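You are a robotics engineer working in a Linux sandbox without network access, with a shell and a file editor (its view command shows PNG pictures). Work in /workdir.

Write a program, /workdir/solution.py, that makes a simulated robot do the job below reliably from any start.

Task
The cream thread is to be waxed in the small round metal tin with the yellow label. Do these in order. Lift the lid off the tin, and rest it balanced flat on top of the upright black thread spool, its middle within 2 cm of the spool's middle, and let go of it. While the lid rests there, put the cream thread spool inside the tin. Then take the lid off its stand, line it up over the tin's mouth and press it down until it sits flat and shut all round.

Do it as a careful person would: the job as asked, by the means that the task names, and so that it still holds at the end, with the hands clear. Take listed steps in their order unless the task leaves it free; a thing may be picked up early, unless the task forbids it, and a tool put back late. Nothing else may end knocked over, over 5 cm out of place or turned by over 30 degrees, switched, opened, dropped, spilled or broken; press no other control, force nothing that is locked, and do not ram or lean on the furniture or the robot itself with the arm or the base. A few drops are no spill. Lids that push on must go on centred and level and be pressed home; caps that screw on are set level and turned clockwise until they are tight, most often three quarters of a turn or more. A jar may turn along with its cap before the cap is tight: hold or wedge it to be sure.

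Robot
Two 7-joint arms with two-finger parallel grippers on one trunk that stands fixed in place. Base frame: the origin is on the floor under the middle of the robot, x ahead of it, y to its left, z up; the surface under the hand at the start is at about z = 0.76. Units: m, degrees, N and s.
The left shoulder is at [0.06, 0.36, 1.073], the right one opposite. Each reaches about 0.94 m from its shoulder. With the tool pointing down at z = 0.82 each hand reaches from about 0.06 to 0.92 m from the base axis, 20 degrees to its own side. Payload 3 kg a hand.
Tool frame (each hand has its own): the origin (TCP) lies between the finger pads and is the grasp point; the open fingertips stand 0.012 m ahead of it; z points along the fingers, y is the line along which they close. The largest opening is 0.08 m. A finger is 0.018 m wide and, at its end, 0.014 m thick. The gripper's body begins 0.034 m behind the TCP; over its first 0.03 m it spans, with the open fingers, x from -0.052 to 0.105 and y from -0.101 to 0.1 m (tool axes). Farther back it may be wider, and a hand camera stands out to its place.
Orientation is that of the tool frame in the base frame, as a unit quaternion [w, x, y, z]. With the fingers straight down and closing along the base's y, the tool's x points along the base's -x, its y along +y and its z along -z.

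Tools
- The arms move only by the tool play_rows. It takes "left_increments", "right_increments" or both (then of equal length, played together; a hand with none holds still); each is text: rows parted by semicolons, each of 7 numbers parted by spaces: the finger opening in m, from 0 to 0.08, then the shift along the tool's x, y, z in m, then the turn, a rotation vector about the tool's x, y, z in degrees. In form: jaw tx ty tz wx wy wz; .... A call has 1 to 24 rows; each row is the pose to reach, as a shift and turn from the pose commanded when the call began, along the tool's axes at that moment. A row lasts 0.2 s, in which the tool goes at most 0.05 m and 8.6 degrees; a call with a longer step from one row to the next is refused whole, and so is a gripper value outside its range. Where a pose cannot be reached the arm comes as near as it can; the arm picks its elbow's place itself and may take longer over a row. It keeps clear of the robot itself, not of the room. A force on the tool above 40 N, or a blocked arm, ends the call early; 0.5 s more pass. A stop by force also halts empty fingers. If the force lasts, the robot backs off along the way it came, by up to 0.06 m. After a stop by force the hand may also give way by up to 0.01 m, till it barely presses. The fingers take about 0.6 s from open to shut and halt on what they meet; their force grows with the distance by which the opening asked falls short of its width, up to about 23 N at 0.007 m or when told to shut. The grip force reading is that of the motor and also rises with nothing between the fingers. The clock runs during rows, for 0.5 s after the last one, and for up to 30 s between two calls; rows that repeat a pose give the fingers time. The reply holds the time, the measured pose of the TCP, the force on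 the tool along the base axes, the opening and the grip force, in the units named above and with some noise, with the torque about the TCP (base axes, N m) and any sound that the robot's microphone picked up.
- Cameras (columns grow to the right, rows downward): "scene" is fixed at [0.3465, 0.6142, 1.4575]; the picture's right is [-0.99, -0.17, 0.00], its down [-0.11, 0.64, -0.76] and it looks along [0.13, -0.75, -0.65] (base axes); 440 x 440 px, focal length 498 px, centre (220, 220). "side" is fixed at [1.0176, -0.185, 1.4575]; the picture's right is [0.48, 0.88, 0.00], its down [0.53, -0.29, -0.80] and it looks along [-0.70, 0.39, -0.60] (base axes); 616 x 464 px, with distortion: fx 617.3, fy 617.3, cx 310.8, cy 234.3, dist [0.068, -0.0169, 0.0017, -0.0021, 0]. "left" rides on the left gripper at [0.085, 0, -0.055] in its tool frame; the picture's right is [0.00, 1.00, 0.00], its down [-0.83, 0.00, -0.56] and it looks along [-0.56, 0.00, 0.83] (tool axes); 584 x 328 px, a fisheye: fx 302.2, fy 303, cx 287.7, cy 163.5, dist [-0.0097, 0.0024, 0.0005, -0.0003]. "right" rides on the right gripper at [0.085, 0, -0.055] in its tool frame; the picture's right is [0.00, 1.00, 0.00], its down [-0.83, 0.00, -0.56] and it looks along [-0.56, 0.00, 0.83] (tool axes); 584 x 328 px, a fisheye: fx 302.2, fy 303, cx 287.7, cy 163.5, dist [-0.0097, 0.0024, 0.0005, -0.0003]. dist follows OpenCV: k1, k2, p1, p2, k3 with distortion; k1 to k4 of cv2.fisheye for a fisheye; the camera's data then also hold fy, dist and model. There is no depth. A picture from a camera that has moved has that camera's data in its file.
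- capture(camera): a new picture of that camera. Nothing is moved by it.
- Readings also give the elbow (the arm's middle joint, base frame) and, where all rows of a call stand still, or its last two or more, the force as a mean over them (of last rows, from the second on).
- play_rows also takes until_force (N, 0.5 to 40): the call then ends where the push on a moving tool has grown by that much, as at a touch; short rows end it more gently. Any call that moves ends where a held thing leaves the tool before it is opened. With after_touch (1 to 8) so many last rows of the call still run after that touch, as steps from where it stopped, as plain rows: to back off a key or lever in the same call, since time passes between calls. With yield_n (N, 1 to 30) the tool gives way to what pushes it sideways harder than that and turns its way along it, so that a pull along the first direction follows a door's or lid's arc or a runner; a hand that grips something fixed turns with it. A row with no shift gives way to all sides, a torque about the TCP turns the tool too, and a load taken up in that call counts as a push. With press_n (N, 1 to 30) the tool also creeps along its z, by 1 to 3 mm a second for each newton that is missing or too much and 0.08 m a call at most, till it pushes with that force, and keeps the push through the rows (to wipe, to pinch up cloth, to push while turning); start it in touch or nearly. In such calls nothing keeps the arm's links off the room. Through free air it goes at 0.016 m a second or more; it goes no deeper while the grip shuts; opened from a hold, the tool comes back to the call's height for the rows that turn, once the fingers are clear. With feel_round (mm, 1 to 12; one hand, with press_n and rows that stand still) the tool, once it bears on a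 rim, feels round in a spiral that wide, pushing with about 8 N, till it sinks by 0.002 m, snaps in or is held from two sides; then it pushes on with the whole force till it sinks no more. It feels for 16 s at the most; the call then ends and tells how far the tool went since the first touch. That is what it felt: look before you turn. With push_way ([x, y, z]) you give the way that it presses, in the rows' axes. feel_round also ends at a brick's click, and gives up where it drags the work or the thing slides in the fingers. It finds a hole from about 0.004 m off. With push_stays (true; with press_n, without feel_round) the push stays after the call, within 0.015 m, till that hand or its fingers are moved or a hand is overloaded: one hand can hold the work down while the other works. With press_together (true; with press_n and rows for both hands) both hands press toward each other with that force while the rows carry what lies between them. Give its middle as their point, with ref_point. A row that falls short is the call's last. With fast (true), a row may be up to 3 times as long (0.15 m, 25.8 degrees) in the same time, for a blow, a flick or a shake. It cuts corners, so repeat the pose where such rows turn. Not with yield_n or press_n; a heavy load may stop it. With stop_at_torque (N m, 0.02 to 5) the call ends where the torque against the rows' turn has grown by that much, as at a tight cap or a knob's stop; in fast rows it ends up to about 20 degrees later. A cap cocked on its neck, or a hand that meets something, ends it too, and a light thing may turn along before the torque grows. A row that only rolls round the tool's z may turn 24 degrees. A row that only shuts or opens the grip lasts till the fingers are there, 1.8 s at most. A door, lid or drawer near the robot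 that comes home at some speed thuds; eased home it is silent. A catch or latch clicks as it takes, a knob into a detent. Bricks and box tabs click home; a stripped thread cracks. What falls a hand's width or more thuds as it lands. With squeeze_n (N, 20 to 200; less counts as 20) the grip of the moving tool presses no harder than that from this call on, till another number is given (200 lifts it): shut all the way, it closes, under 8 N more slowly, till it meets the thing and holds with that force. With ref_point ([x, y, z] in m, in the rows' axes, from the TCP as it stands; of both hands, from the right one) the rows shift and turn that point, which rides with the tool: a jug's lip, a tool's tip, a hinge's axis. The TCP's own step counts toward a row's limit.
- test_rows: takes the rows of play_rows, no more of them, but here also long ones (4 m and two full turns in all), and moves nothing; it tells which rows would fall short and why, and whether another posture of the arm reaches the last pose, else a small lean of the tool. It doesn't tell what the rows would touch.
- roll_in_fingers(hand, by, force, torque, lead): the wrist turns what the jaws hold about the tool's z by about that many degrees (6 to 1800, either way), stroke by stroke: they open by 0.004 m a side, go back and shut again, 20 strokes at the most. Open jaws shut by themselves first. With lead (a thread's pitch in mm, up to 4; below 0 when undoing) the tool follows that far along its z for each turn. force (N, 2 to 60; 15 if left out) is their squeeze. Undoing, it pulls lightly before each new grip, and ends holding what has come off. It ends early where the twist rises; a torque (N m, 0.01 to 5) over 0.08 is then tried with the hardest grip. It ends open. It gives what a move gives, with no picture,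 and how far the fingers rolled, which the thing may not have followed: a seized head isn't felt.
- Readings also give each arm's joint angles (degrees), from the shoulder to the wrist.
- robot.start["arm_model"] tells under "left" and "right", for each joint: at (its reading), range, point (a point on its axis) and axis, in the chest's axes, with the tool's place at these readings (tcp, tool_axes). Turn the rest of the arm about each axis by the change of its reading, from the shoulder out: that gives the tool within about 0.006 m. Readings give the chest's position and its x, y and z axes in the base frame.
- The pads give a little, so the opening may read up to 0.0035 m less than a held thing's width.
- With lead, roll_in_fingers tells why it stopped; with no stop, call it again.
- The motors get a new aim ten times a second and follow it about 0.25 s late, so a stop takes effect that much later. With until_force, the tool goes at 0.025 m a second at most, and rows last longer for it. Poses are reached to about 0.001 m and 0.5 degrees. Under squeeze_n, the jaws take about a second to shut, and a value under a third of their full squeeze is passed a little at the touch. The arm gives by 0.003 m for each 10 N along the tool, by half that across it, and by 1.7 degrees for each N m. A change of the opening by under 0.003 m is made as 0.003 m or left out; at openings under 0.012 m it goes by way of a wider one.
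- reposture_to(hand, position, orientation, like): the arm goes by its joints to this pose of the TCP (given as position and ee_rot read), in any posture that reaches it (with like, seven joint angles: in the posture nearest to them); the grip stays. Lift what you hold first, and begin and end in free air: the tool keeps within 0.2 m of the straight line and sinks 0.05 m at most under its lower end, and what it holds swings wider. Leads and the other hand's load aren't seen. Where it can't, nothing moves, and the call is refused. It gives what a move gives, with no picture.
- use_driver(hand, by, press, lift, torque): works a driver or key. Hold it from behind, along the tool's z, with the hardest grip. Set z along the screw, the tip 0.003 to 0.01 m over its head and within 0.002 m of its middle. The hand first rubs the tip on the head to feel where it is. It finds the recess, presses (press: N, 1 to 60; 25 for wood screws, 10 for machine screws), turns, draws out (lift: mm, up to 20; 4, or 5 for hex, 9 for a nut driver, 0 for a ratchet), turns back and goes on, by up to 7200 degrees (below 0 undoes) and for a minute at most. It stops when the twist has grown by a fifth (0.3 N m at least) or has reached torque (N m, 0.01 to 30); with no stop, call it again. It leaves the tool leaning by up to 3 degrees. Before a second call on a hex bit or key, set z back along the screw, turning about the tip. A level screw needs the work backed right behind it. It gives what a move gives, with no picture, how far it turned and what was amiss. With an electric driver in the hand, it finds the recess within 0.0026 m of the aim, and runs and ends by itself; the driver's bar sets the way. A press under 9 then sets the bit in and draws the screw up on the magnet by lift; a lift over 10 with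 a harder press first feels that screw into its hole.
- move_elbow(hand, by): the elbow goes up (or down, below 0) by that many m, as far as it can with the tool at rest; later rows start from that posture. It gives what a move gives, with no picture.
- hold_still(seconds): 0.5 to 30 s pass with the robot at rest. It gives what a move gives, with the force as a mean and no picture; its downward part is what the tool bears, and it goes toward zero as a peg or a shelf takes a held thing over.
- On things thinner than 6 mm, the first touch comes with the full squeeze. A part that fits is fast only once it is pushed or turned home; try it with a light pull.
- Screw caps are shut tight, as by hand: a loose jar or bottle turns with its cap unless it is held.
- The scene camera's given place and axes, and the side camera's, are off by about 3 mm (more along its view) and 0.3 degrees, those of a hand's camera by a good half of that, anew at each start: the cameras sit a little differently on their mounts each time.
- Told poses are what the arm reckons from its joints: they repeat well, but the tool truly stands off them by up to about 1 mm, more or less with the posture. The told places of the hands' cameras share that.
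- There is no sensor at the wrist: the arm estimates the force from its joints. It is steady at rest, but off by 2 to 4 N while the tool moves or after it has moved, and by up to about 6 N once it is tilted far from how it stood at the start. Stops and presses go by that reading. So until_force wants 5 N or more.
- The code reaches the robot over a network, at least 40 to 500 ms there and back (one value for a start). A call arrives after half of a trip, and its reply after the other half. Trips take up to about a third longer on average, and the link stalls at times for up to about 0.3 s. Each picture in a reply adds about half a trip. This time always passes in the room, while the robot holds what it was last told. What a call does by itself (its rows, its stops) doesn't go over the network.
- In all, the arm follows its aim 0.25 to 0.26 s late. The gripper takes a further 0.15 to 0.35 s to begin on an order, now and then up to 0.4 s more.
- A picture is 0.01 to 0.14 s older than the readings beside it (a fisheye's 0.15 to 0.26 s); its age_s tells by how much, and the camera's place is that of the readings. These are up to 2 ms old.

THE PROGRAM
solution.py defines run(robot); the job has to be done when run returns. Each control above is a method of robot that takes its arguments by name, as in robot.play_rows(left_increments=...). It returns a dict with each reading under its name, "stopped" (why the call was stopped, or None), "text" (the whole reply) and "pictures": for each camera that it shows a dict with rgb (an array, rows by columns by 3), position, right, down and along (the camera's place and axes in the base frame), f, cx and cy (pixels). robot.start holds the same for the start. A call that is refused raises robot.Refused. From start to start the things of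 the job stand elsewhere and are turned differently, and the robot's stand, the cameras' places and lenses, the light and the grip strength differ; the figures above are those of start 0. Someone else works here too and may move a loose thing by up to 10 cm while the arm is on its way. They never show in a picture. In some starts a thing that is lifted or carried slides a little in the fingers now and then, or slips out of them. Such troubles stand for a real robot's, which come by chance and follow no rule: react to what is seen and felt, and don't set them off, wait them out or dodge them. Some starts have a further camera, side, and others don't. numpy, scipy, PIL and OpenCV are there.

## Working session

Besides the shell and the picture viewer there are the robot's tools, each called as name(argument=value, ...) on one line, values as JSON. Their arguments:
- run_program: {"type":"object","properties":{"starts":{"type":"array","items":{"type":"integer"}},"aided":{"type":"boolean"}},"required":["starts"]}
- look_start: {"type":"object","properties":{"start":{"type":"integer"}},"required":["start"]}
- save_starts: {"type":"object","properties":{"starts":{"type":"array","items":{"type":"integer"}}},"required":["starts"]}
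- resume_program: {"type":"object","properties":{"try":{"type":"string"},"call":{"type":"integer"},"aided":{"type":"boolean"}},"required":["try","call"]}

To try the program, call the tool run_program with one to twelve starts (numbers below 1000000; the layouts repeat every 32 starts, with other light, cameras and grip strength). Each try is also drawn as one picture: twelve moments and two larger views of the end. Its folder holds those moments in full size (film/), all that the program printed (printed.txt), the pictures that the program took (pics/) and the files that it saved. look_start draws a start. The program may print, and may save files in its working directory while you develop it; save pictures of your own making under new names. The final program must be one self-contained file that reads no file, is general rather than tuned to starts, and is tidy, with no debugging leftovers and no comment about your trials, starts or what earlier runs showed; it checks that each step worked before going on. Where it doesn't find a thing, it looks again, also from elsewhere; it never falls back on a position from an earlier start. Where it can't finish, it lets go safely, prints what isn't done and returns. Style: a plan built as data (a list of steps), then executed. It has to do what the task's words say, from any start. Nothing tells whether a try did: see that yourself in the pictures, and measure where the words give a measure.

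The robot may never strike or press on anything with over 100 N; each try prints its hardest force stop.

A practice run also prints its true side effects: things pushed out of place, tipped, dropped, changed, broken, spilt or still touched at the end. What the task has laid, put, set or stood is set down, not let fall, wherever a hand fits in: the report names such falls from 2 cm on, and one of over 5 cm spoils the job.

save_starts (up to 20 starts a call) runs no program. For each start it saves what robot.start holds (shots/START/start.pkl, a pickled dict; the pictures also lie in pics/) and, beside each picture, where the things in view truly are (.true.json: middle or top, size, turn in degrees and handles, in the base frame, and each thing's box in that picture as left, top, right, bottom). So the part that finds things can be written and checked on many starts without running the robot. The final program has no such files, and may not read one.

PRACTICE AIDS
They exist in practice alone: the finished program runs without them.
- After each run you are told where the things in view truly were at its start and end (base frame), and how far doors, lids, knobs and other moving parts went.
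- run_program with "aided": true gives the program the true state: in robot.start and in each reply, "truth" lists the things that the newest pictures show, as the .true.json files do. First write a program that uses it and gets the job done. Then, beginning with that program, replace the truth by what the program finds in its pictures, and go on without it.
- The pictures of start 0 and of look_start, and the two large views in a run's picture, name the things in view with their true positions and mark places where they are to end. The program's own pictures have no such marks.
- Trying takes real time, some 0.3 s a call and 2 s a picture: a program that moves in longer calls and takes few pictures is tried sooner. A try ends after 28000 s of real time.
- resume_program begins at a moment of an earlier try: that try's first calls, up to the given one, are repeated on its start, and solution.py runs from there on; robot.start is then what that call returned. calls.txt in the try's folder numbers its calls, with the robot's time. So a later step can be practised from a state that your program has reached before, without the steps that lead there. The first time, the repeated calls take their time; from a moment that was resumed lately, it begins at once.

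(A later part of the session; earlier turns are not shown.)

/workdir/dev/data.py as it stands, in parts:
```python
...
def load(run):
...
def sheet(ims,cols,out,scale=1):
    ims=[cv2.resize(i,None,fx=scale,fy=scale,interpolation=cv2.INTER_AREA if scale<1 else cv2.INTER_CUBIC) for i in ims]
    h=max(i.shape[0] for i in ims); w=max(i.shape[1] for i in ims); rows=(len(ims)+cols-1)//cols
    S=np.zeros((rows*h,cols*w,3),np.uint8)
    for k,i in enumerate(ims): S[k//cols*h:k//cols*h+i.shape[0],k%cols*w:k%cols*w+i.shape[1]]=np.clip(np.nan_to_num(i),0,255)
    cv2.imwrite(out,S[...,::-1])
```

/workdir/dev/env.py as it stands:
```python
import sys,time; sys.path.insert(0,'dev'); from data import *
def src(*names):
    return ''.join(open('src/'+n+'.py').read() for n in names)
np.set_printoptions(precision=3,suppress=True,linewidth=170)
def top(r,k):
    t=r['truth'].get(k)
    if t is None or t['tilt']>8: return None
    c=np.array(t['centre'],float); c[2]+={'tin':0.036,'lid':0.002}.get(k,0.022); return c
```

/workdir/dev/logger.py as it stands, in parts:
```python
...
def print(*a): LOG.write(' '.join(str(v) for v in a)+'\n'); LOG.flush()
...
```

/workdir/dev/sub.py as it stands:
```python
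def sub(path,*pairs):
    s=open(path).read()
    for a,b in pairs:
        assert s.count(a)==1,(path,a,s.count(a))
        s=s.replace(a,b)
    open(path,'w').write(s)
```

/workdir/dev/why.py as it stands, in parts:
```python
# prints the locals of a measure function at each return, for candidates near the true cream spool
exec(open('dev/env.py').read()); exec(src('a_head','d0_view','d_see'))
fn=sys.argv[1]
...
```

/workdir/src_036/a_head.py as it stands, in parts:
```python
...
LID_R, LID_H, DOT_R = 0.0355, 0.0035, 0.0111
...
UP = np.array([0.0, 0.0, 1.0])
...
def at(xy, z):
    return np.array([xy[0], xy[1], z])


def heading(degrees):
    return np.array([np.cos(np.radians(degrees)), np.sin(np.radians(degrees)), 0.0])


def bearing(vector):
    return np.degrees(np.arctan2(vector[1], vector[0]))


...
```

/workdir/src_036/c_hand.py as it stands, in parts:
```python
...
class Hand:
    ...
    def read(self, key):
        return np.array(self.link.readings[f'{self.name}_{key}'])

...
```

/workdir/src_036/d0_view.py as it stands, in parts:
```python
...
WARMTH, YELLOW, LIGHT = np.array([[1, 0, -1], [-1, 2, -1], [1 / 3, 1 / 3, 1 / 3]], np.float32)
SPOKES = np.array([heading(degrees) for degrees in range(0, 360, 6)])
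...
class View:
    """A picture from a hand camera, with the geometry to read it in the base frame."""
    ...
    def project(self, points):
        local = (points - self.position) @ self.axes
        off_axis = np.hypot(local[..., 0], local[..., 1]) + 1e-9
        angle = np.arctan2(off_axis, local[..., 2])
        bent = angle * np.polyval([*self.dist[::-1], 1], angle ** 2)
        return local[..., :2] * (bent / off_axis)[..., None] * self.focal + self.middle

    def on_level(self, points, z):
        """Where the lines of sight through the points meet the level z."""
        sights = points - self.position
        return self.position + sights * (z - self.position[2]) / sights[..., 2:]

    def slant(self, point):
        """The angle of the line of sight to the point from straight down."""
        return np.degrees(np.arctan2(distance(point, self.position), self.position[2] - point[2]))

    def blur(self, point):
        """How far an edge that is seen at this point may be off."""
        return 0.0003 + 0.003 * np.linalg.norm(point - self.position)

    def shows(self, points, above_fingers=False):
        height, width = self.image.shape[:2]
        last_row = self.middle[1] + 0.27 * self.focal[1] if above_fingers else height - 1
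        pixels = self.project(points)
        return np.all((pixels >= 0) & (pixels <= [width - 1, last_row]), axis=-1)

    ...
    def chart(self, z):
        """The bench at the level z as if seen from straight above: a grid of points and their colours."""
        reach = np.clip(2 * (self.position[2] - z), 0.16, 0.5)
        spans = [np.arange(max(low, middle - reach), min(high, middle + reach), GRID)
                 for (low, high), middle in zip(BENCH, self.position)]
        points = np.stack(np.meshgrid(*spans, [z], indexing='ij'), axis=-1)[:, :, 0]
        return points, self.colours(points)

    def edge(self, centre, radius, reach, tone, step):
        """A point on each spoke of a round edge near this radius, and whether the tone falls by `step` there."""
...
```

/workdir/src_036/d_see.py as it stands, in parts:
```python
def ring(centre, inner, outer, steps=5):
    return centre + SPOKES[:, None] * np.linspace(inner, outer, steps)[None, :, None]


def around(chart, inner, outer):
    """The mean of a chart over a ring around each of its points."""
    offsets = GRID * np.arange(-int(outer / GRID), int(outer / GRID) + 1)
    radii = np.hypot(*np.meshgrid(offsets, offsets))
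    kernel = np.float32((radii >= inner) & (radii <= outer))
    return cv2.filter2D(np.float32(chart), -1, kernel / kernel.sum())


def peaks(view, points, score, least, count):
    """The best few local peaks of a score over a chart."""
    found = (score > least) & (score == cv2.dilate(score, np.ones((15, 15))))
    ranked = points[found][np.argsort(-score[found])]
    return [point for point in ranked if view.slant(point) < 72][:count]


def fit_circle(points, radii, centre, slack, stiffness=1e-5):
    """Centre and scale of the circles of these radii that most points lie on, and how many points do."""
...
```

```bash
cd /workdir && cat > dev/tumb.py <<'E'
exec(open('dev/env.py').read()); exec(src('a_head','d0_view','d_see'))
ims=[]
for run in sys.argv[1:]:
    out=[]
    for r in load('runs/'+run):
        t=r['truth'].get('lid')
        if not t or t['tilt']<10: continue
        v=View(r['pic'],None if r.get('mount') is None else np.array(r['mount'])); c=np.array(t['centre'])
        if not v.shows(c,True) or v.slant(c)>63: continue
        if any(np.linalg.norm(v.position-p)<0.03 for p,_ in out): continue
        u=v.project(c); s=int(0.06/np.linalg.norm(c-v.position)*303)
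        im=cv2.getRectSubPix(r['pic']['rgb'],(2*s,2*s),(float(u[0]),float(u[1]))); im=cv2.resize(im,(170,170),interpolation=cv2.INTER_CUBIC)
        cv2.putText(im,'%s %d %.2f'%(run[4:].replace('start',''),v.slant(c),np.linalg.norm(c-v.position)),(3,12),0,0.4,(0,255,255)); out.append((v.position,im))
    print(run,len(out)); out=out[:9]; ims+=[i for _,i in out]+[np.zeros((170,170,3))]*(9-len(out))
sheet(ims,9,'m.png')
E
python dev/tumb.py 033_start36 034_start37 035_start19 035_start65 035_start10 034_start38
```

```text
033_start36 11
034_start37 9
035_start19 6
035_start65 4
035_start10 7
034_start38 7
```

View /workdir/m.png

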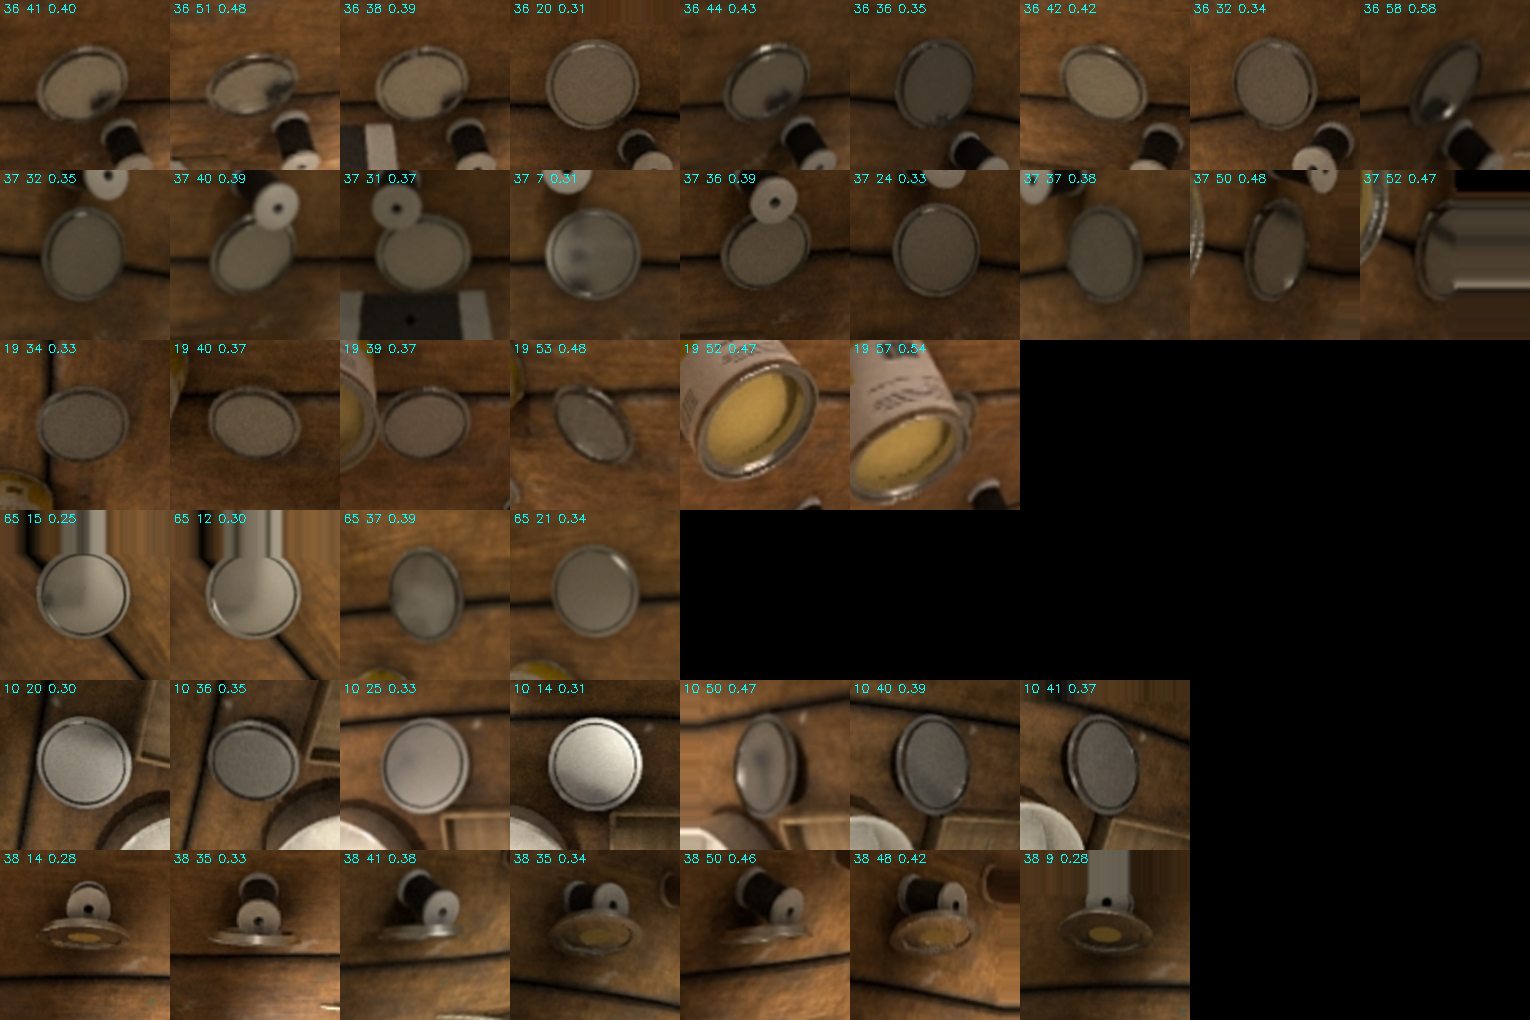

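```bash
cd /workdir && cat > dev/fallen.py <<'E'
def rims(radius, height):
    return np.vstack([radius * SPOKES[::2] + end * height / 2 * UP for end in (-1, 1)])


def measure_fallen_lid(view, centre, table, dbg=None):
    def solid(guess):
        turned = Rotation.from_rotvec([*guess[2:], 0], degrees=True).apply(rims(LID_R, LID_H))
        return turned + at(guess, table - turned[:, 2].min())

    def misses(guess):
        outline = np.max(view.on_level(solid(guess), centre[2]) @ SPOKES.T, axis=0)
        return np.arctan(np.max(points @ SPOKES.T - outline, axis=1) / slack)

    guesses = [np.r_[centre[:2], 15 * heading(dip)[:2]] for dip in (0, 90, 180, 270)]
    for reach, slack in ((0.012, 0.002), (0.008, view.blur(centre))):
        points, sharp = view.edge(centre, LID_R, reach, -WARMTH, 0.12)
        points = points[sharp]
        if len(points) < 36:
            return None
        fits = [least_squares(misses, guess, x_scale=[0.001, 0.001, 3, 3], max_nfev=20) for guess in guesses]
        fit = min(fits, key=lambda fit: fit.cost)
        centre = view.on_level(solid(fit.x).mean(0), centre[2])
    count = np.sum(np.abs(fit.fun) < np.pi / 4)
    turn = Rotation.from_rotvec([*fit.x[2:], 0], degrees=True)
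    top = solid(fit.x).mean(0) + turn.apply(LID_H / 2 * UP)
    def band(a, b, n=5):
        return view.colours(top + ring(0, a, b, n) @ turn.as_matrix().T)
    prof = np.median(band(0, 0.045, 31), axis=0)
    return dict(top=top, tilt=np.hypot(*fit.x[2:]), dip=bearing(turn.apply(UP)), count=count, prof=prof, face=band(0.003, 0.027, 9), out=band(0.04, 0.046), wood=view.wood)


def cands(view, table):
    points, colours = view.chart(table + LID_H)
    cold = np.clip((view.wood - colours) @ WARMTH, 0, 0.7)
    score = around(cold, 0.018, 0.033) - around(cold, 0.04, 0.047)
    return peaks(view, points, score, 0.15, 4)
E
cat > dev/evalfallen.py <<'E'
exec(open('dev/env.py').read()); exec(src('a_head','d0_view','d_see')); exec(open('dev/fallen.py').read())
import multiprocessing as mp,pickle
cv2.setNumThreads(1)
def one(run):
    out=[]
    for r in load(run):
        v=View(r['pic'],None if r.get('mount') is None else np.array(r['mount'])); t=r['truth'].get('lid')
        ms=[m for m in (measure_fallen_lid(v,p,.76) for p in cands(v,.76)) if m]
        for m in ms: m.update(slant=v.slant(m['top']),dist=np.linalg.norm(m['top']-v.position),shows=v.shows(ring(m['top'],.04,.04,1),True).mean())
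        out.append(dict(run=r['run'],file=r['file'],t=t,ms=ms,vis=t and bool(v.shows(np.array(t['centre']),True)) and v.slant(np.array(t['centre']))))
    return out
if __name__=='__main__':
    rs=[r if r.startswith('runs') else 'runs/'+r for r in sys.argv[1:]]
    with mp.Pool(os.cpu_count()) as p: res=sum(p.map(one,rs,1),[])
    pickle.dump(res,open('/tmp/fallen.pkl','wb'))
E
nproc; export OMP_NUM_THREADS=1 OPENBLAS_NUM_THREADS=1; time python dev/evalfallen.py 033_start36 034_start37 035_start19 035_start65 035_start10 034_start38 runs/036_start7[0-4]
cat > dev/showfallen.py <<'E'
exec(open('dev/env.py').read()); exec(src('a_head','d0_view','d_see'))
import pickle
res=pickle.load(open('/tmp/fallen.pkl','rb'))
def feats(m):
    L=m['prof']@LIGHT; W=m['prof']@WARMTH
    return 'n%2d tilt%3.0f dip%4.0f sl%2.0f d%.2f sh%.2f cold%.2f out%.2f ring%.2f dot%.2f ev%.2f'%(m['count'],m['tilt'],m['dip'],m['slant'],m['dist'],m['shows'],(m['wood']-np.median(m['face'],axis=(0,1)))@WARMTH,np.percentile((m['wood']-m['out'])@WARMTH,70),L[17]-L[19:23].min(),W[:5].mean()-W[10:17].mean(),np.ptp(np.percentile(m['face']@WARMTH,[5,95])))
seen=set()
for r in res:
    t=r['t']; good=[m for m in r['ms'] if t and np.linalg.norm(m['top']-t['centre'])<.025 and t['centre'][2]<.8]
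    if t and t['tilt']>10 and r['vis'] and r['vis']<63:
        key=(r['run'],round(r['vis']))
        if key not in seen: print(r['run'],t['tilt'],'sl%.0f'%r['vis'],[(str(((m['top']-t['centre'])*1000).round()),feats(m)) for m in good[:1]])
        seen.add(key)
    r['bad']=[m for m in r['ms'] if not any(m is g for g in good)]
bad=sorted(((m['count'],r['file'][5:],m) for r in res for m in r['bad']),key=lambda x:-x[0])
for c,f,m in bad[:25]: print('BAD',f,m['top'],feats(m))
E
python dev/showfallen.py
```

```text
2
033_start36 180 sl42 [('[-4. -1.  8.]', 'n36 tilt 10 dip  23 sl42 d0.39 sh1.00 cold0.45 out-0.11 ring0.59 dot0.01 ev0.07')]
033_start36 180 sl51 [('[-6. -1.  7.]', 'n33 tilt  9 dip  -1 sl52 d0.47 sh0.52 cold0.47 out0.11 ring0.41 dot0.01 ev0.12')]
033_start36 180 sl38 [('[-4. -6.  9.]', 'n38 tilt 12 dip   6 sl38 d0.38 sh1.00 cold0.42 out-0.15 ring0.52 dot-0.00 ev0.05')]
033_start36 180 sl21 [('[ 2. -4. 10.]', 'n35 tilt 15 dip  55 sl21 d0.30 sh1.00 cold0.34 out-0.25 ring0.39 dot-0.00 ev0.06')]
033_start36 180 sl45 [('[-4. -5.  8.]', 'n38 tilt 11 dip  19 sl45 d0.42 sh1.00 cold0.49 out0.02 ring0.39 dot-0.01 ev0.13')]
033_start36 180 sl36 [('[-4.  0.  8.]', 'n34 tilt 11 dip  42 sl37 d0.35 sh1.00 cold0.39 out-0.10 ring0.32 dot0.01 ev0.05')]
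033_start36 180 sl43 [('[-7.  0.  9.]', 'n35 tilt 12 dip -39 sl43 d0.41 sh1.00 cold0.45 out-0.00 ring0.35 dot0.02 ev0.05')]
033_start36 180 sl33 [('[-3. -2.  9.]', 'n35 tilt 13 dip   0 sl34 d0.34 sh1.00 cold0.36 out-0.11 ring0.35 dot0.01 ev0.12')]
033_start36 180 sl58 [('[-4.  1.  8.]', 'n34 tilt 11 dip  29 sl59 d0.57 sh1.00 cold0.44 out0.11 ring0.05 dot-0.00 ev0.41')]
033_start36 180 sl57 []
033_start36 180 sl59 [('[-4.  3.  7.]', 'n31 tilt 10 dip  48 sl60 d0.55 sh1.00 cold0.43 out0.12 ring0.11 dot0.01 ev0.43')]
033_start36 180 sl44 [('[-4. -5.  8.]', 'n39 tilt 11 dip  26 sl45 d0.42 sh1.00 cold0.49 out0.02 ring0.40 dot-0.00 ev0.12')]
034_start37 180 sl32 [('[ 2. -1.  7.]', 'n33 tilt  9 dip 126 sl33 d0.34 sh1.00 cold0.43 out-0.11 ring0.45 dot-0.00 ev0.05')]
034_start37 180 sl41 [('[-7. -3.  9.]', 'n36 tilt 12 dip  58 sl41 d0.37 sh1.00 cold0.51 out0.09 ring0.34 dot-0.00 ev0.09')]
034_start37 180 sl8 [('[ 1. -4. 15.]', 'n37 tilt 24 dip  21 sl 8 d0.29 sh1.00 cold0.48 out-0.14 ring0.26 dot-0.03 ev0.12')]
034_start37 180 sl37 [('[-13.  -1.  10.]', 'n36 tilt 15 dip  69 sl36 d0.37 sh0.82 cold0.56 out0.03 ring0.32 dot-0.00 ev0.09')]
034_start37 180 sl24 [('[-6.  1.  9.]', 'n38 tilt 13 dip  54 sl25 d0.32 sh1.00 cold0.47 out-0.13 ring0.39 dot-0.00 ev0.07')]
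034_start37 180 sl51 [('[-6. -2. 10.]', 'n26 tilt 14 dip  68 sl51 d0.47 sh1.00 cold0.38 out0.02 ring0.19 dot0.00 ev0.07')]
034_start37 180 sl52 []
034_start37 180 sl38 [('[1. 5. 9.]', 'n35 tilt 13 dip -67 sl38 d0.37 sh1.00 cold0.42 out-0.05 ring0.25 dot-0.00 ev0.04')]
035_start19 180 sl34 [('[ 0.  6. 11.]', 'n35 tilt 15 dip -74 sl34 d0.32 sh1.00 cold0.38 out-0.20 ring0.22 dot-0.00 ev0.07')]
035_start19 180 sl40 [('[-6. -2.  8.]', 'n34 tilt 11 dip -20 sl40 d0.36 sh1.00 cold0.45 out-0.19 ring0.46 dot0.01 ev0.06')]
035_start19 180 sl39 [('[-7. -6. 10.]', 'n33 tilt 13 dip -11 sl39 d0.36 sh1.00 cold0.47 out0.04 ring0.36 dot-0.01 ev0.06')]
035_start19 180 sl53 [('[-1.  4. 10.]', 'n28 tilt 14 dip -85 sl54 d0.47 sh1.00 cold0.48 out0.09 ring0.20 dot0.01 ev0.10')]
035_start19 180 sl52 []
035_start19 180 sl58 []
035_start65 180 sl15 [('[-4. -3. 13.]', 'n31 tilt 19 dip 110 sl15 d0.24 sh0.72 cold0.55 out0.00 ring0.39 dot-0.02 ev0.09')]
035_start65 180 sl11 [('[-6. -4. 16.]', 'n32 tilt 25 dip 136 sl11 d0.25 sh0.68 cold0.52 out0.00 ring0.30 dot-0.01 ev0.11')]
035_start65 180 sl17 [('[-3. -4. 12.]', 'n33 tilt 17 dip 126 sl17 d0.26 sh0.73 cold0.57 out0.00 ring0.45 dot-0.02 ev0.07')]
035_start65 180 sl13 [('[-4. -4. 14.]', 'n33 tilt 20 dip 126 sl13 d0.29 sh0.68 cold0.52 out0.00 ring0.27 dot-0.01 ev0.10')]
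035_start65 180 sl37 [('[ 2.  7. 11.]', 'n35 tilt 15 dip -76 sl37 d0.38 sh1.00 cold0.65 out-0.01 ring0.18 dot-0.06 ev0.12')]
035_start65 180 sl22 [('[-5. -1. 12.]', 'n40 tilt 18 dip -26 sl22 d0.32 sh1.00 cold0.56 out-0.05 ring0.16 dot0.00 ev0.09')]
035_start65 180 sl21 [('[-4. -1. 12.]', 'n38 tilt 18 dip -20 sl22 d0.32 sh1.00 cold0.57 out-0.07 ring0.16 dot0.00 ev0.10')]
035_start10 161 sl20 [('[ 1. -3. -7.]', 'n37 tilt  0 dip -53 sl20 d0.31 sh1.00 cold0.38 out-0.20 ring0.25 dot-0.01 ev0.06')]
035_start10 161 sl37 [('[-1.  5.  6.]', 'n35 tilt 24 dip-138 sl37 d0.35 sh1.00 cold0.40 out-0.09 ring0.33 dot0.00 ev0.06')]
035_start10 161 sl26 [('[ 0. -5. -3.]', 'n38 tilt  7 dip-132 sl26 d0.34 sh1.00 cold0.59 out0.04 ring0.29 dot-0.00 ev0.05')]
035_start10 161 sl15 [('[ 3. -1. -7.]', 'n40 tilt  1 dip  11 sl15 d0.31 sh1.00 cold0.65 out-0.07 ring0.38 dot0.00 ev0.07')]
035_start10 161 sl51 [('[-3.  7.  6.]', 'n34 tilt 23 dip-158 sl51 d0.46 sh1.00 cold0.51 out0.08 ring0.36 dot-0.07 ev0.12')]
035_start10 161 sl41 [('[-6. -8.  8.]', 'n39 tilt 27 dip 152 sl40 d0.38 sh1.00 cold0.52 out-0.02 ring0.34 dot-0.01 ev0.07')]
035_start10 161 sl42 [('[-5. -7.  7.]', 'n38 tilt 25 dip 153 sl41 d0.36 sh0.90 cold0.40 out-0.03 ring0.37 dot-0.00 ev0.06')]
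035_start10 161 sl40 [('[-6. -8.  8.]', 'n38 tilt 27 dip 151 sl40 d0.38 sh1.00 cold0.51 out-0.01 ring0.34 dot0.00 ev0.06')]
034_start38 60 sl15 []
034_start38 60 sl35 []
034_start38 60 sl42 []
034_start38 60 sl36 []
034_start38 60 sl51 []
034_start38 60 sl49 []
034_start38 60 sl9 []
BAD 033_start36/pics/170_left.png [0.656 0.166 0.787] n60 tilt 43 dip-179 sl21 d0.24 sh1.00 cold0.10 out-0.06 ring0.04 dot0.52 ev0.58
BAD 035_start10/pics/228_right.png [0.358 0.162 0.787] n59 tilt 43 dip-178 sl20 d0.23 sh1.00 cold0.25 out-0.11 ring-0.03 dot0.50 ev0.60
BAD 036_start72/pics/170_right.png [0.427 0.218 0.787] n59 tilt 43 dip-176 sl20 d0.23 sh1.00 cold0.20 out-0.16 ring-0.03 dot0.52 ev0.58
BAD 036_start72/pics/183_right.png [0.427 0.219 0.788] n59 tilt 46 dip 142 sl21 d0.23 sh1.00 cold0.27 out-0.20 ring-0.04 dot0.51 ev0.59
BAD 036_start70/pics/202_right.png [0.377 0.258 0.787] n58 tilt 44 dip-179 sl21 d0.23 sh1.00 cold0.19 out-0.18 ring0.04 dot0.53 ev0.60
BAD 036_start71/pics/187_right.png [0.416 0.158 0.787] n58 tilt 45 dip-180 sl21 d0.23 sh1.00 cold0.19 out-0.17 ring-0.02 dot0.51 ev0.60
BAD 036_start72/pics/179_right.png [0.426 0.217 0.789] n58 tilt 48 dip-140 sl21 d0.23 sh1.00 cold0.34 out-0.13 ring-0.02 dot0.51 ev0.58
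BAD 036_start74/pics/196_right.png [0.361 0.16  0.787] n58 tilt 44 dip-180 sl21 d0.23 sh1.00 cold0.30 out-0.13 ring-0.02 dot0.47 ev0.59
BAD 034_start37/pics/172_left.png [0.372 0.052 0.787] n55 tilt 44 dip 179 sl21 d0.23 sh1.00 cold0.24 out-0.17 ring-0.04 dot0.50 ev0.56
BAD 036_start73/pics/203_right.png [0.377 0.186 0.787] n51 tilt 44 dip 179 sl21 d0.24 sh1.00 cold0.25 out-0.22 ring0.00 dot0.52 ev0.57
BAD 034_start38/pics/360_right.png [ 0.53  -0.169  0.767] n44 tilt  6 dip  54 sl32 d0.34 sh1.00 cold0.42 out0.27 ring0.00 dot0.00 ev0.07
BAD 034_start38/pics/160_right.png [ 0.532 -0.171  0.767] n43 tilt  6 dip -42 sl32 d0.36 sh1.00 cold0.48 out0.33 ring0.00 dot0.01 ev0.13
BAD 034_start38/pics/180_right.png [ 0.531 -0.169  0.767] n41 tilt  6 dip  45 sl33 d0.36 sh1.00 cold0.53 out0.38 ring0.02 dot0.01 ev0.08
BAD 034_start37/pics/147_left.png [0.372 0.127 0.766] n40 tilt  3 dip -72 sl60 d0.47 sh1.00 cold0.24 out-0.08 ring-0.02 dot0.42 ev0.50
BAD 034_start37/pics/406_right.png [ 0.528 -0.269  0.765] n40 tilt  2 dip  -2 sl26 d0.34 sh1.00 cold0.52 out0.41 ring-0.01 dot0.02 ev0.21
BAD 034_start38/pics/217_right.png [ 0.532 -0.171  0.767] n40 tilt  6 dip -42 sl32 d0.36 sh1.00 cold0.48 out0.34 ring0.01 dot0.01 ev0.12
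BAD 034_start38/pics/249_right.png [ 0.53  -0.17   0.767] n40 tilt  6 dip  55 sl32 d0.33 sh1.00 cold0.42 out0.28 ring0.01 dot0.00 ev0.12
BAD 034_start38/pics/273_right.png [ 0.532 -0.171  0.767] n40 tilt  6 dip -42 sl32 d0.36 sh1.00 cold0.48 out0.33 ring0.00 dot0.01 ev0.12
BAD 034_start38/pics/237_right.png [ 0.531 -0.169  0.767] n39 tilt  6 dip  57 sl33 d0.36 sh1.00 cold0.53 out0.38 ring0.02 dot0.01 ev0.12
BAD 034_start38/pics/292_right.png [ 0.531 -0.169  0.767] n39 tilt  6 dip  44 sl33 d0.36 sh1.00 cold0.53 out0.38 ring0.01 dot0.00 ev0.10
BAD 034_start38/pics/193_right.png [ 0.531 -0.169  0.767] n38 tilt  5 dip  55 sl32 d0.34 sh1.00 cold0.43 out0.28 ring0.01 dot0.00 ev0.11
BAD 034_start38/pics/383_right.png [ 0.532 -0.171  0.767] n38 tilt  6 dip -40 sl32 d0.36 sh1.00 cold0.48 out0.33 ring0.00 dot0.01 ev0.13
BAD 034_start38/pics/402_right.png [ 0.532 -0.169  0.767] n38 tilt  6 dip  50 sl33 d0.36 sh1.00 cold0.53 out0.38 ring0.02 dot0.00 ev0.13
BAD 034_start37/pics/239_right.png [ 0.528 -0.269  0.765] n37 tilt  2 dip  19 sl26 d0.34 sh1.00 cold0.52 out0.41 ring-0.02 dot0.02 ev0.20
BAD 034_start37/pics/295_right.png [ 0.528 -0.269  0.765] n37 tilt  2 dip  -9 sl26 d0.34 sh1.00 cold0.52 out0.42 ring-0.00 dot0.04 ev0.21
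real	0m43.815s
user	1m12.502s
sys	0m3.501s
```

```bash
cd /workdir && cat > /tmp/t.py <<'E'
exec(open('dev/env.py').read()); exec(src('a_head','d0_view','d_see'))
ims=[]
for run in ['033_start36','034_start37','035_start65','035_start10']:
    done=[]
    for r in load('runs/'+run):
        t=r['truth'].get('lid')
        if not t or t['tilt']<10: continue
        v=View(r['pic'],None if r.get('mount') is None else np.array(r['mount'])); c=np.array(t['centre'])
        if not v.shows(c,True) or v.slant(c)>45 or round(v.slant(c)/3) in done or len(done)>4: continue
        done.append(round(v.slant(c)/3))
        g=np.linspace(-.05,.05,300); P=c+np.stack(np.meshgrid(g,g,[0.0],indexing='ij'),-1)[:,:,0]
        im=np.clip(np.exp(v.colours(P))*1.6,0,255).astype(np.uint8).copy()
        pts,ok=v.edge(c,LID_R,.008,-WARMTH,.12)
        for p,o in zip(pts,ok): cv2.circle(im,tuple(int(x) for x in ((p-c)[1::-1]*3000+150)),1,(0,255,0) if o else (255,0,0),-1)
        cv2.circle(im,(150,150),int(LID_R*3000),(0,128,255),1); d=(v.position-c)[1::-1]*300; cv2.line(im,(150,150),(int(150+d[0]),int(150+d[1])),(255,255,0))
        print(run,round(v.slant(c)),fit_circle(pts[ok],LID_R,c,.001))
        ims.append(im)
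    ims+=[np.zeros((300,300,3))]*(5-len(done))
sheet(ims,5,'m.png')
E
python /tmp/t.py
```

```text
033_start36 42 (array([0.614, 0.132, 0.762]), np.float64(0.9284044056751296), np.int64(53))
033_start36 38 (array([0.614, 0.131, 0.762]), np.float64(0.924762817992607), np.int64(50))
033_start36 21 (array([0.614, 0.132, 0.762]), np.float64(0.9227975788216315), np.int64(58))
033_start36 45 (array([0.613, 0.135, 0.762]), np.float64(0.9283763644870436), np.int64(44))
033_start36 36 (array([0.613, 0.135, 0.762]), np.float64(0.9161635466624546), np.int64(49))
034_start37 32 (array([0.425, 0.071, 0.762]), np.float64(0.9286933907718012), np.int64(49))
034_start37 41 (array([0.425, 0.07 , 0.762]), np.float64(0.9316438637061719), np.int64(34))
034_start37 8 (array([0.425, 0.069, 0.762]), np.float64(0.9260765847196494), np.int64(57))
034_start37 37 (array([0.421, 0.071, 0.762]), np.float64(0.9214760639675242), np.int64(39))
034_start37 24 (array([0.422, 0.072, 0.762]), np.float64(0.9223817564923872), np.int64(60))
035_start65 15 (array([ 0.282, -0.172,  0.762]), np.float64(0.9218948635381246), np.int64(51))
035_start65 11 (array([ 0.282, -0.173,  0.762]), np.float64(0.9200128547947999), np.int64(48))
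035_start65 17 (array([ 0.282, -0.172,  0.762]), np.float64(0.92231823748413), np.int64(52))
035_start65 37 (array([ 0.283, -0.172,  0.762]), np.float64(0.9063491368095272), np.int64(39))
035_start65 22 (array([ 0.28 , -0.173,  0.762]), np.float64(0.9222278969947092), np.int64(57))
035_start10 20 (array([ 0.463, -0.06 ,  0.771]), np.float64(0.9426097238387529), np.int64(32))
035_start10 37 (array([ 0.459, -0.056,  0.771]), np.float64(0.872875477095176), np.int64(21))
035_start10 26 (array([ 0.464, -0.063,  0.771]), np.float64(0.9497764047888015), np.int64(23))
035_start10 15 (array([ 0.464, -0.06 ,  0.771]), np.float64(0.9455144252134668), np.int64(53))
035_start10 41 (array([ 0.459, -0.063,  0.771]), np.float64(0.8575630817354682), np.int64(24))
```

View /workdir/m.png

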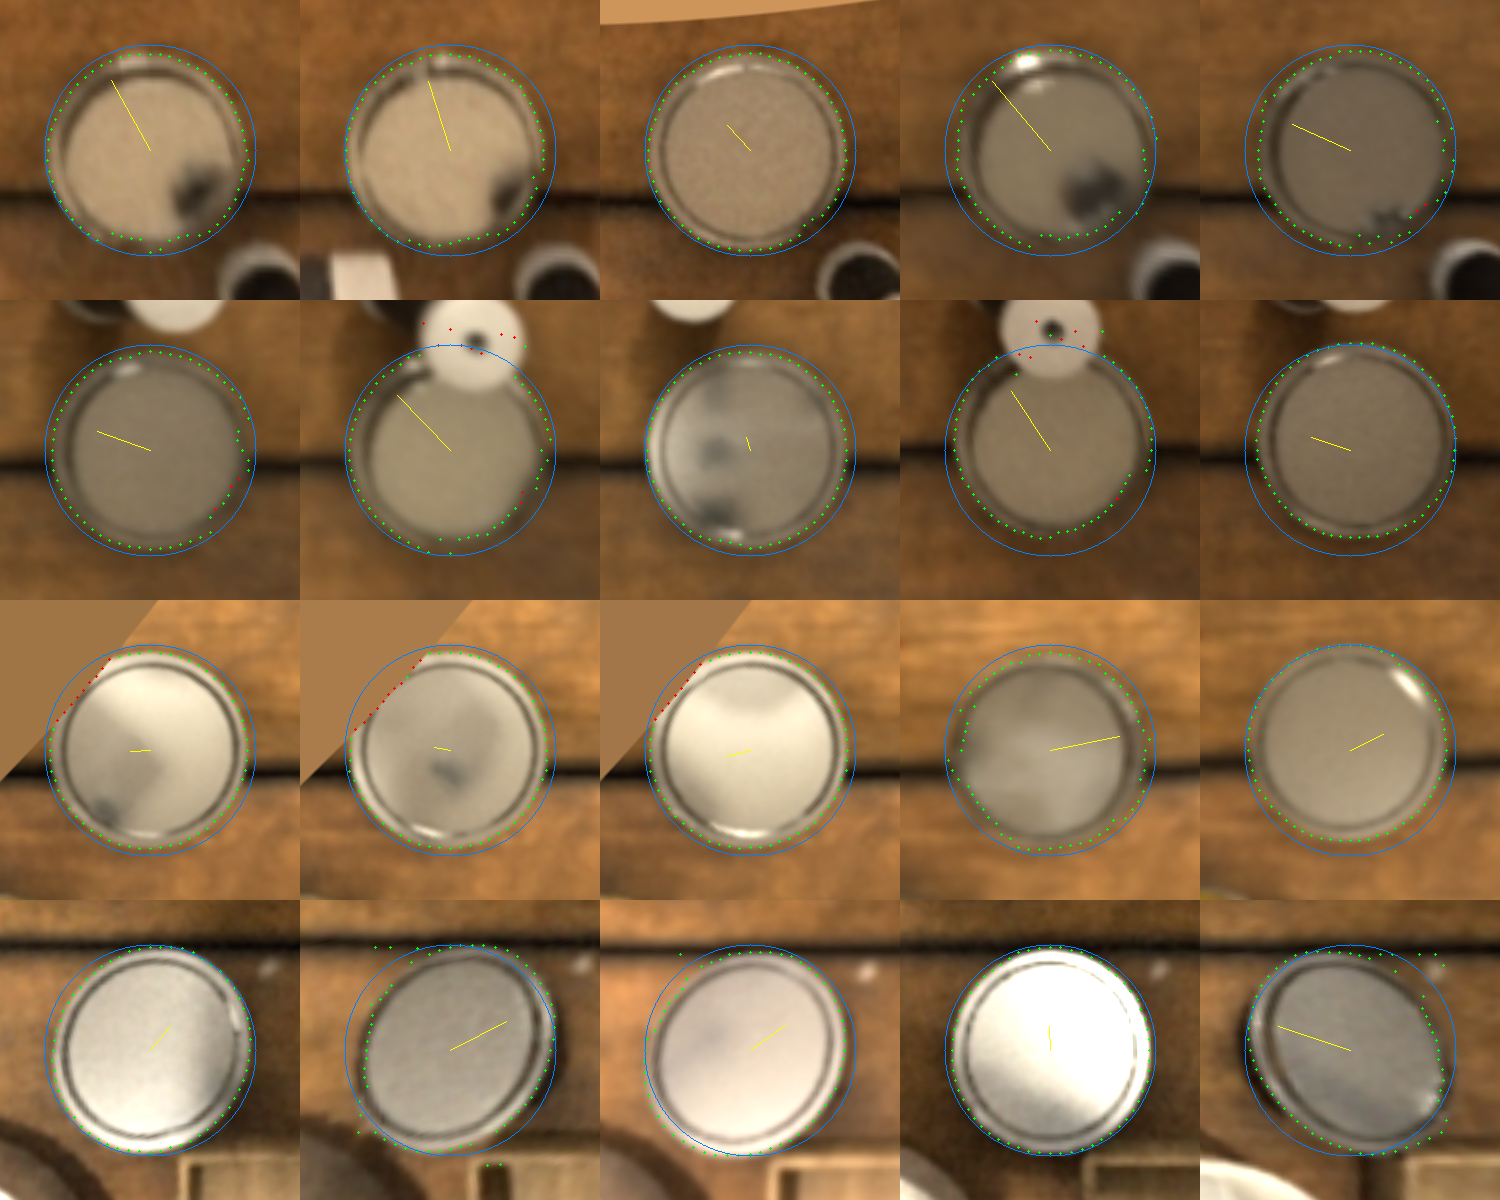

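```bash
cd /workdir && python - <<'E'
exec(open('dev/sub.py').read())
sub('dev/fallen.py',("""        turned = Rotation.from_rotvec([*guess[2:], 0], degrees=True).apply(rims(LID_R, LID_H))
        return turned + at(guess, table - turned[:, 2].min())
""","""        spokes = Rotation.from_rotvec([*guess[2:], 0], degrees=True).apply(SPOKES)
        return at(guess, table + LID_H / 2 - LID_R * spokes[:, 2].min()) + 0.0328 * spokes
"""),("view.edge(centre, LID_R,","view.edge(centre, 0.0328,"),("around(cold, 0.018, 0.033) - around(cold, 0.04, 0.047)","around(cold, 0.018, 0.031) - around(cold, 0.037, 0.044)"))
E
export OMP_NUM_THREADS=1 OPENBLAS_NUM_THREADS=1; time python dev/evalfallen.py 033_start36 034_start37 035_start19 035_start65 035_start10 034_start38 runs/036_start7[0-4]; sed -i 's/for m in r\[.ms.\] if not any(m is g for g in good)\]/for m in r["ms"] if not any(m is g for g in good) and (m["prof"]@WARMTH)[:5].mean()-(m["prof"]@WARMTH)[10:17].mean()<.25]/; s/L\[17\]-L\[19:23\]/L[16]-L[18:22]/' dev/showfallen.py; python dev/showfallen.py
```

```text
033_start36 180 sl42 [('[ 1. -1.  2.]', 'n53 tilt  0 dip -17 sl42 d0.40 sh1.00 cold0.45 out-0.14 ring0.47 dot0.01 ev0.09')]
033_start36 180 sl51 [('[-1. -2.  3.]', 'n47 tilt  2 dip -28 sl51 d0.47 sh0.52 cold0.47 out0.04 ring0.33 dot0.01 ev0.16')]
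033_start36 180 sl38 [('[-0. -2.  3.]', 'n58 tilt  2 dip  -5 sl38 d0.39 sh1.00 cold0.42 out-0.20 ring0.47 dot0.00 ev0.05')]
033_start36 180 sl21 [('[ 1. -1.  2.]', 'n59 tilt  0 dip   6 sl21 d0.31 sh1.00 cold0.35 out-0.25 ring0.33 dot0.01 ev0.06')]
033_start36 180 sl45 [('[-2.  0.  3.]', 'n50 tilt  3 dip  20 sl45 d0.42 sh1.00 cold0.49 out-0.01 ring0.35 dot0.00 ev0.14')]
033_start36 180 sl36 [('[-0.  1.  2.]', 'n49 tilt  2 dip  71 sl37 d0.35 sh1.00 cold0.39 out-0.12 ring0.35 dot0.01 ev0.07')]
033_start36 180 sl43 [('[-2. -0.  4.]', 'n47 tilt  4 dip -40 sl43 d0.41 sh1.00 cold0.45 out-0.03 ring0.35 dot0.02 ev0.05')]
033_start36 180 sl33 [('[ 0. -2.  2.]', 'n47 tilt  0 dip -63 sl33 d0.34 sh1.00 cold0.36 out-0.11 ring0.37 dot0.01 ev0.05')]
033_start36 180 sl58 [('[-3. -2.  7.]', 'n35 tilt  9 dip  68 sl59 d0.57 sh1.00 cold0.44 out0.09 ring0.27 dot0.00 ev0.15')]
033_start36 180 sl57 []
033_start36 180 sl59 [('[-3. -1.  7.]', 'n32 tilt  9 dip  96 sl60 d0.55 sh1.00 cold0.43 out0.09 ring0.34 dot0.00 ev0.15')]
033_start36 180 sl44 [('[-2.  1.  3.]', 'n49 tilt  3 dip  19 sl45 d0.42 sh1.00 cold0.49 out-0.02 ring0.34 dot-0.00 ev0.15')]
034_start37 180 sl32 [('[0. 0. 2.]', 'n51 tilt  1 dip -58 sl33 d0.34 sh1.00 cold0.43 out-0.11 ring0.34 dot-0.00 ev0.05')]
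034_start37 180 sl41 [('[-2. -2.  4.]', 'n43 tilt  3 dip  23 sl41 d0.38 sh1.00 cold0.51 out0.02 ring0.33 dot0.00 ev0.05')]
034_start37 180 sl8 [('[-0. -1.  5.]', 'n60 tilt  5 dip -10 sl 8 d0.30 sh1.00 cold0.48 out-0.13 ring0.20 dot-0.03 ev0.12')]
034_start37 180 sl37 [('[-4.  1.  2.]', 'n41 tilt  0 dip 177 sl37 d0.39 sh0.77 cold0.56 out0.01 ring0.42 dot0.00 ev0.05')]
034_start37 180 sl24 [('[-3.  2.  2.]', 'n60 tilt  0 dip -69 sl24 d0.33 sh1.00 cold0.47 out-0.13 ring0.38 dot-0.00 ev0.07')]
034_start37 180 sl51 [('[-3. -1.  4.]', 'n41 tilt  3 dip  96 sl51 d0.48 sh1.00 cold0.38 out-0.13 ring0.31 dot0.01 ev0.07')]
034_start37 180 sl52 []
034_start37 180 sl38 [('[-1.  0.  4.]', 'n50 tilt  3 dip -51 sl38 d0.38 sh1.00 cold0.42 out-0.10 ring0.23 dot-0.00 ev0.05')]
035_start19 180 sl34 [('[-2.  2.  5.]', 'n49 tilt  6 dip -99 sl34 d0.32 sh1.00 cold0.38 out-0.23 ring0.22 dot0.01 ev0.07')]
035_start19 180 sl40 [('[-1. -0.  3.]', 'n46 tilt  2 dip -11 sl40 d0.37 sh1.00 cold0.45 out-0.22 ring0.39 dot0.01 ev0.06')]
035_start19 180 sl39 [('[-3. -1.  5.]', 'n41 tilt  5 dip  25 sl40 d0.37 sh1.00 cold0.48 out-0.02 ring0.32 dot0.00 ev0.06')]
035_start19 180 sl53 [('[-1. -0.  3.]', 'n49 tilt  2 dip -67 sl54 d0.48 sh1.00 cold0.48 out-0.06 ring0.26 dot0.00 ev0.14')]
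035_start19 180 sl52 []
035_start19 180 sl58 []
035_start65 180 sl15 [('[ 0. -0.  2.]', 'n51 tilt  0 dip  22 sl15 d0.25 sh0.77 cold0.54 out-0.00 ring0.55 dot-0.01 ev0.08')]
035_start65 180 sl11 [('[ 0. -1.  2.]', 'n48 tilt  0 dip  -2 sl11 d0.27 sh0.75 cold0.52 out0.00 ring0.35 dot-0.03 ev0.06')]
035_start65 180 sl17 [('[-0. -0.  2.]', 'n52 tilt  0 dip -90 sl17 d0.27 sh0.77 cold0.56 out-0.04 ring0.61 dot-0.00 ev0.07')]
035_start65 180 sl13 [('[ 0. -1.  2.]', 'n47 tilt  0 dip -83 sl13 d0.30 sh0.73 cold0.52 out0.00 ring0.40 dot-0.01 ev0.09')]
035_start65 180 sl37 [('[0. 3. 5.]', 'n51 tilt  5 dip -82 sl37 d0.39 sh1.00 cold0.65 out-0.04 ring0.24 dot-0.07 ev0.13')]
035_start65 180 sl22 [('[-2. -1.  2.]', 'n60 tilt  1 dip  10 sl22 d0.33 sh1.00 cold0.56 out-0.06 ring0.19 dot0.00 ev0.07')]
035_start65 180 sl21 [('[-2. -1.  2.]', 'n60 tilt  1 dip   7 sl22 d0.33 sh1.00 cold0.57 out-0.07 ring0.19 dot0.01 ev0.07')]
035_start10 161 sl20 [('[-2.  1.  3.]', 'n60 tilt 18 dip-173 sl20 d0.30 sh1.00 cold0.38 out-0.21 ring0.53 dot-0.02 ev0.06')]
035_start10 161 sl37 [('[-3.  5.  5.]', 'n50 tilt 22 dip-160 sl36 d0.35 sh1.00 cold0.40 out-0.15 ring0.37 dot0.01 ev0.06')]
035_start10 161 sl26 [('[-1. -1.  4.]', 'n56 tilt 19 dip-179 sl26 d0.33 sh1.00 cold0.59 out0.03 ring0.36 dot-0.00 ev0.05')]
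035_start10 161 sl15 [('[-2. -0.  5.]', 'n60 tilt 21 dip-162 sl14 d0.30 sh1.00 cold0.66 out-0.07 ring0.46 dot0.00 ev0.08')]
035_start10 161 sl51 [('[-0.  3.  4.]', 'n45 tilt 19 dip-173 sl51 d0.47 sh1.00 cold0.51 out0.06 ring0.33 dot-0.06 ev0.18')]
035_start10 161 sl41 [('[-1. -3.  4.]', 'n53 tilt 19 dip 165 sl41 d0.38 sh1.00 cold0.52 out-0.06 ring0.39 dot-0.01 ev0.08')]
035_start10 161 sl42 [('[-1. -3.  4.]', 'n53 tilt 19 dip 167 sl42 d0.37 sh1.00 cold0.40 out-0.12 ring0.40 dot0.00 ev0.06')]
035_start10 161 sl40 [('[-1. -3.  4.]', 'n51 tilt 20 dip 164 sl40 d0.38 sh1.00 cold0.51 out-0.06 ring0.33 dot0.01 ev0.07')]
034_start38 60 sl15 []
034_start38 60 sl35 []
034_start38 60 sl42 []
034_start38 60 sl36 []
034_start38 60 sl51 []
034_start38 60 sl49 []
034_start38 60 sl9 []
BAD 033_start36/pics/300_right.png [0.822 0.114 0.77 ] n41 tilt 11 dip 112 sl61 d0.58 sh1.00 cold0.47 out0.34 ring0.04 dot-0.00 ev0.08
BAD 033_start36/pics/410_right.png [0.822 0.113 0.771] n39 tilt 12 dip 115 sl61 d0.58 sh1.00 cold0.48 out0.34 ring0.05 dot-0.01 ev0.08
BAD 033_start36/pics/244_right.png [0.823 0.113 0.771] n38 tilt 12 dip 113 sl61 d0.58 sh1.00 cold0.48 out0.34 ring0.06 dot-0.00 ev0.08
BAD 033_start36/pics/418_right.png [0.827 0.113 0.771] n38 tilt 12 dip 118 sl65 d0.65 sh0.67 cold0.55 out0.42 ring0.05 dot-0.00 ev0.07
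BAD 033_start36/pics/248_right.png [0.822 0.113 0.771] n37 tilt 12 dip 113 sl61 d0.58 sh1.00 cold0.48 out0.36 ring0.06 dot-0.00 ev0.07
BAD 035_start65/pics/059_left.png [0.626 0.057 0.773] n37 tilt 15 dip 124 sl68 d0.46 sh0.00 cold0.58 out0.38 ring0.06 dot0.00 ev0.08
BAD 035_start65/pics/073_left.png [0.624 0.058 0.772] n37 tilt 14 dip 126 sl70 d0.42 sh0.77 cold0.57 out0.37 ring0.06 dot0.00 ev0.09
BAD 033_start36/pics/252_right.png [0.828 0.112 0.771] n36 tilt 12 dip 119 sl65 d0.65 sh0.63 cold0.55 out0.44 ring0.06 dot0.00 ev0.07
BAD 033_start36/pics/355_right.png [0.821 0.114 0.77 ] n36 tilt 11 dip 112 sl61 d0.58 sh1.00 cold0.48 out0.32 ring0.06 dot-0.01 ev0.07
BAD 033_start36/pics/464_right.png [0.825 0.114 0.77 ] n36 tilt 10 dip 109 sl61 d0.58 sh1.00 cold0.48 out0.38 ring0.05 dot0.00 ev0.07
BAD 034_start37/pics/406_right.png [ 0.523 -0.268  0.771] n36 tilt 12 dip 175 sl26 d0.33 sh1.00 cold0.53 out0.42 ring0.17 dot0.03 ev0.21
BAD 035_start65/pics/024_left.png [0.621 0.054 0.773] n36 tilt 15 dip 124 sl67 d0.46 sh0.00 cold0.60 out0.38 ring0.07 dot0.00 ev0.08
BAD 035_start65/pics/246_right.png [0.618 0.056 0.772] n36 tilt 13 dip 110 sl55 d0.52 sh1.00 cold0.55 out0.41 ring0.09 dot-0.01 ev0.08
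BAD 034_start38/pics/402_right.png [ 0.513 -0.186  0.796] n36 tilt 71 dip-137 sl32 d0.32 sh1.00 cold0.53 out0.36 ring0.29 dot-0.00 ev0.11
BAD 033_start36/pics/304_right.png [0.823 0.113 0.771] n35 tilt 12 dip 116 sl61 d0.58 sh1.00 cold0.48 out0.34 ring0.06 dot-0.01 ev0.08
BAD 033_start36/pics/363_right.png [0.829 0.113 0.771] n35 tilt 12 dip 118 sl65 d0.65 sh0.63 cold0.55 out0.43 ring0.06 dot0.00 ev0.07
BAD 034_start37/pics/239_right.png [ 0.524 -0.267  0.771] n35 tilt 12 dip 173 sl26 d0.33 sh1.00 cold0.54 out0.42 ring0.17 dot0.03 ev0.22
BAD 034_start37/pics/437_right.png [ 0.528 -0.269  0.768] n35 tilt  8 dip -34 sl50 d0.48 sh0.00 cold0.65 out0.54 ring0.10 dot0.08 ev0.15
BAD 035_start65/pics/251_right.png [0.617 0.058 0.771] n35 tilt 12 dip  98 sl53 d0.46 sh1.00 cold0.49 out0.35 ring0.08 dot-0.01 ev0.08
BAD 034_start38/pics/130_right.png [ 0.535 -0.177  0.769] n35 tilt 10 dip -70 sl59 d0.57 sh1.00 cold0.47 out0.36 ring0.34 dot-0.04 ev0.17
BAD 033_start36/pics/308_right.png [0.828 0.112 0.771] n34 tilt 12 dip 120 sl65 d0.65 sh0.63 cold0.56 out0.42 ring0.06 dot0.00 ev0.07
BAD 033_start36/pics/359_right.png [0.82  0.114 0.771] n34 tilt 11 dip 112 sl61 d0.58 sh1.00 cold0.48 out0.32 ring0.08 dot-0.01 ev0.08
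BAD 034_start37/pics/272_right.png [ 0.53  -0.271  0.768] n34 tilt  7 dip -36 sl50 d0.48 sh0.00 cold0.65 out0.53 ring0.09 dot0.08 ev0.15
BAD 035_start65/pics/259_right.png [0.619 0.056 0.771] n34 tilt 13 dip 111 sl56 d0.50 sh1.00 cold0.45 out0.31 ring0.05 dot-0.01 ev0.08
BAD 034_start38/pics/037_right.png [ 0.511 -0.14   0.793] n34 tilt115 dip 124 sl52 d0.34 sh1.00 cold0.44 out0.23 ring0.66 dot0.03 ev0.19
real	0m47.277s
user	1m7.869s
sys	0m3.013s
```

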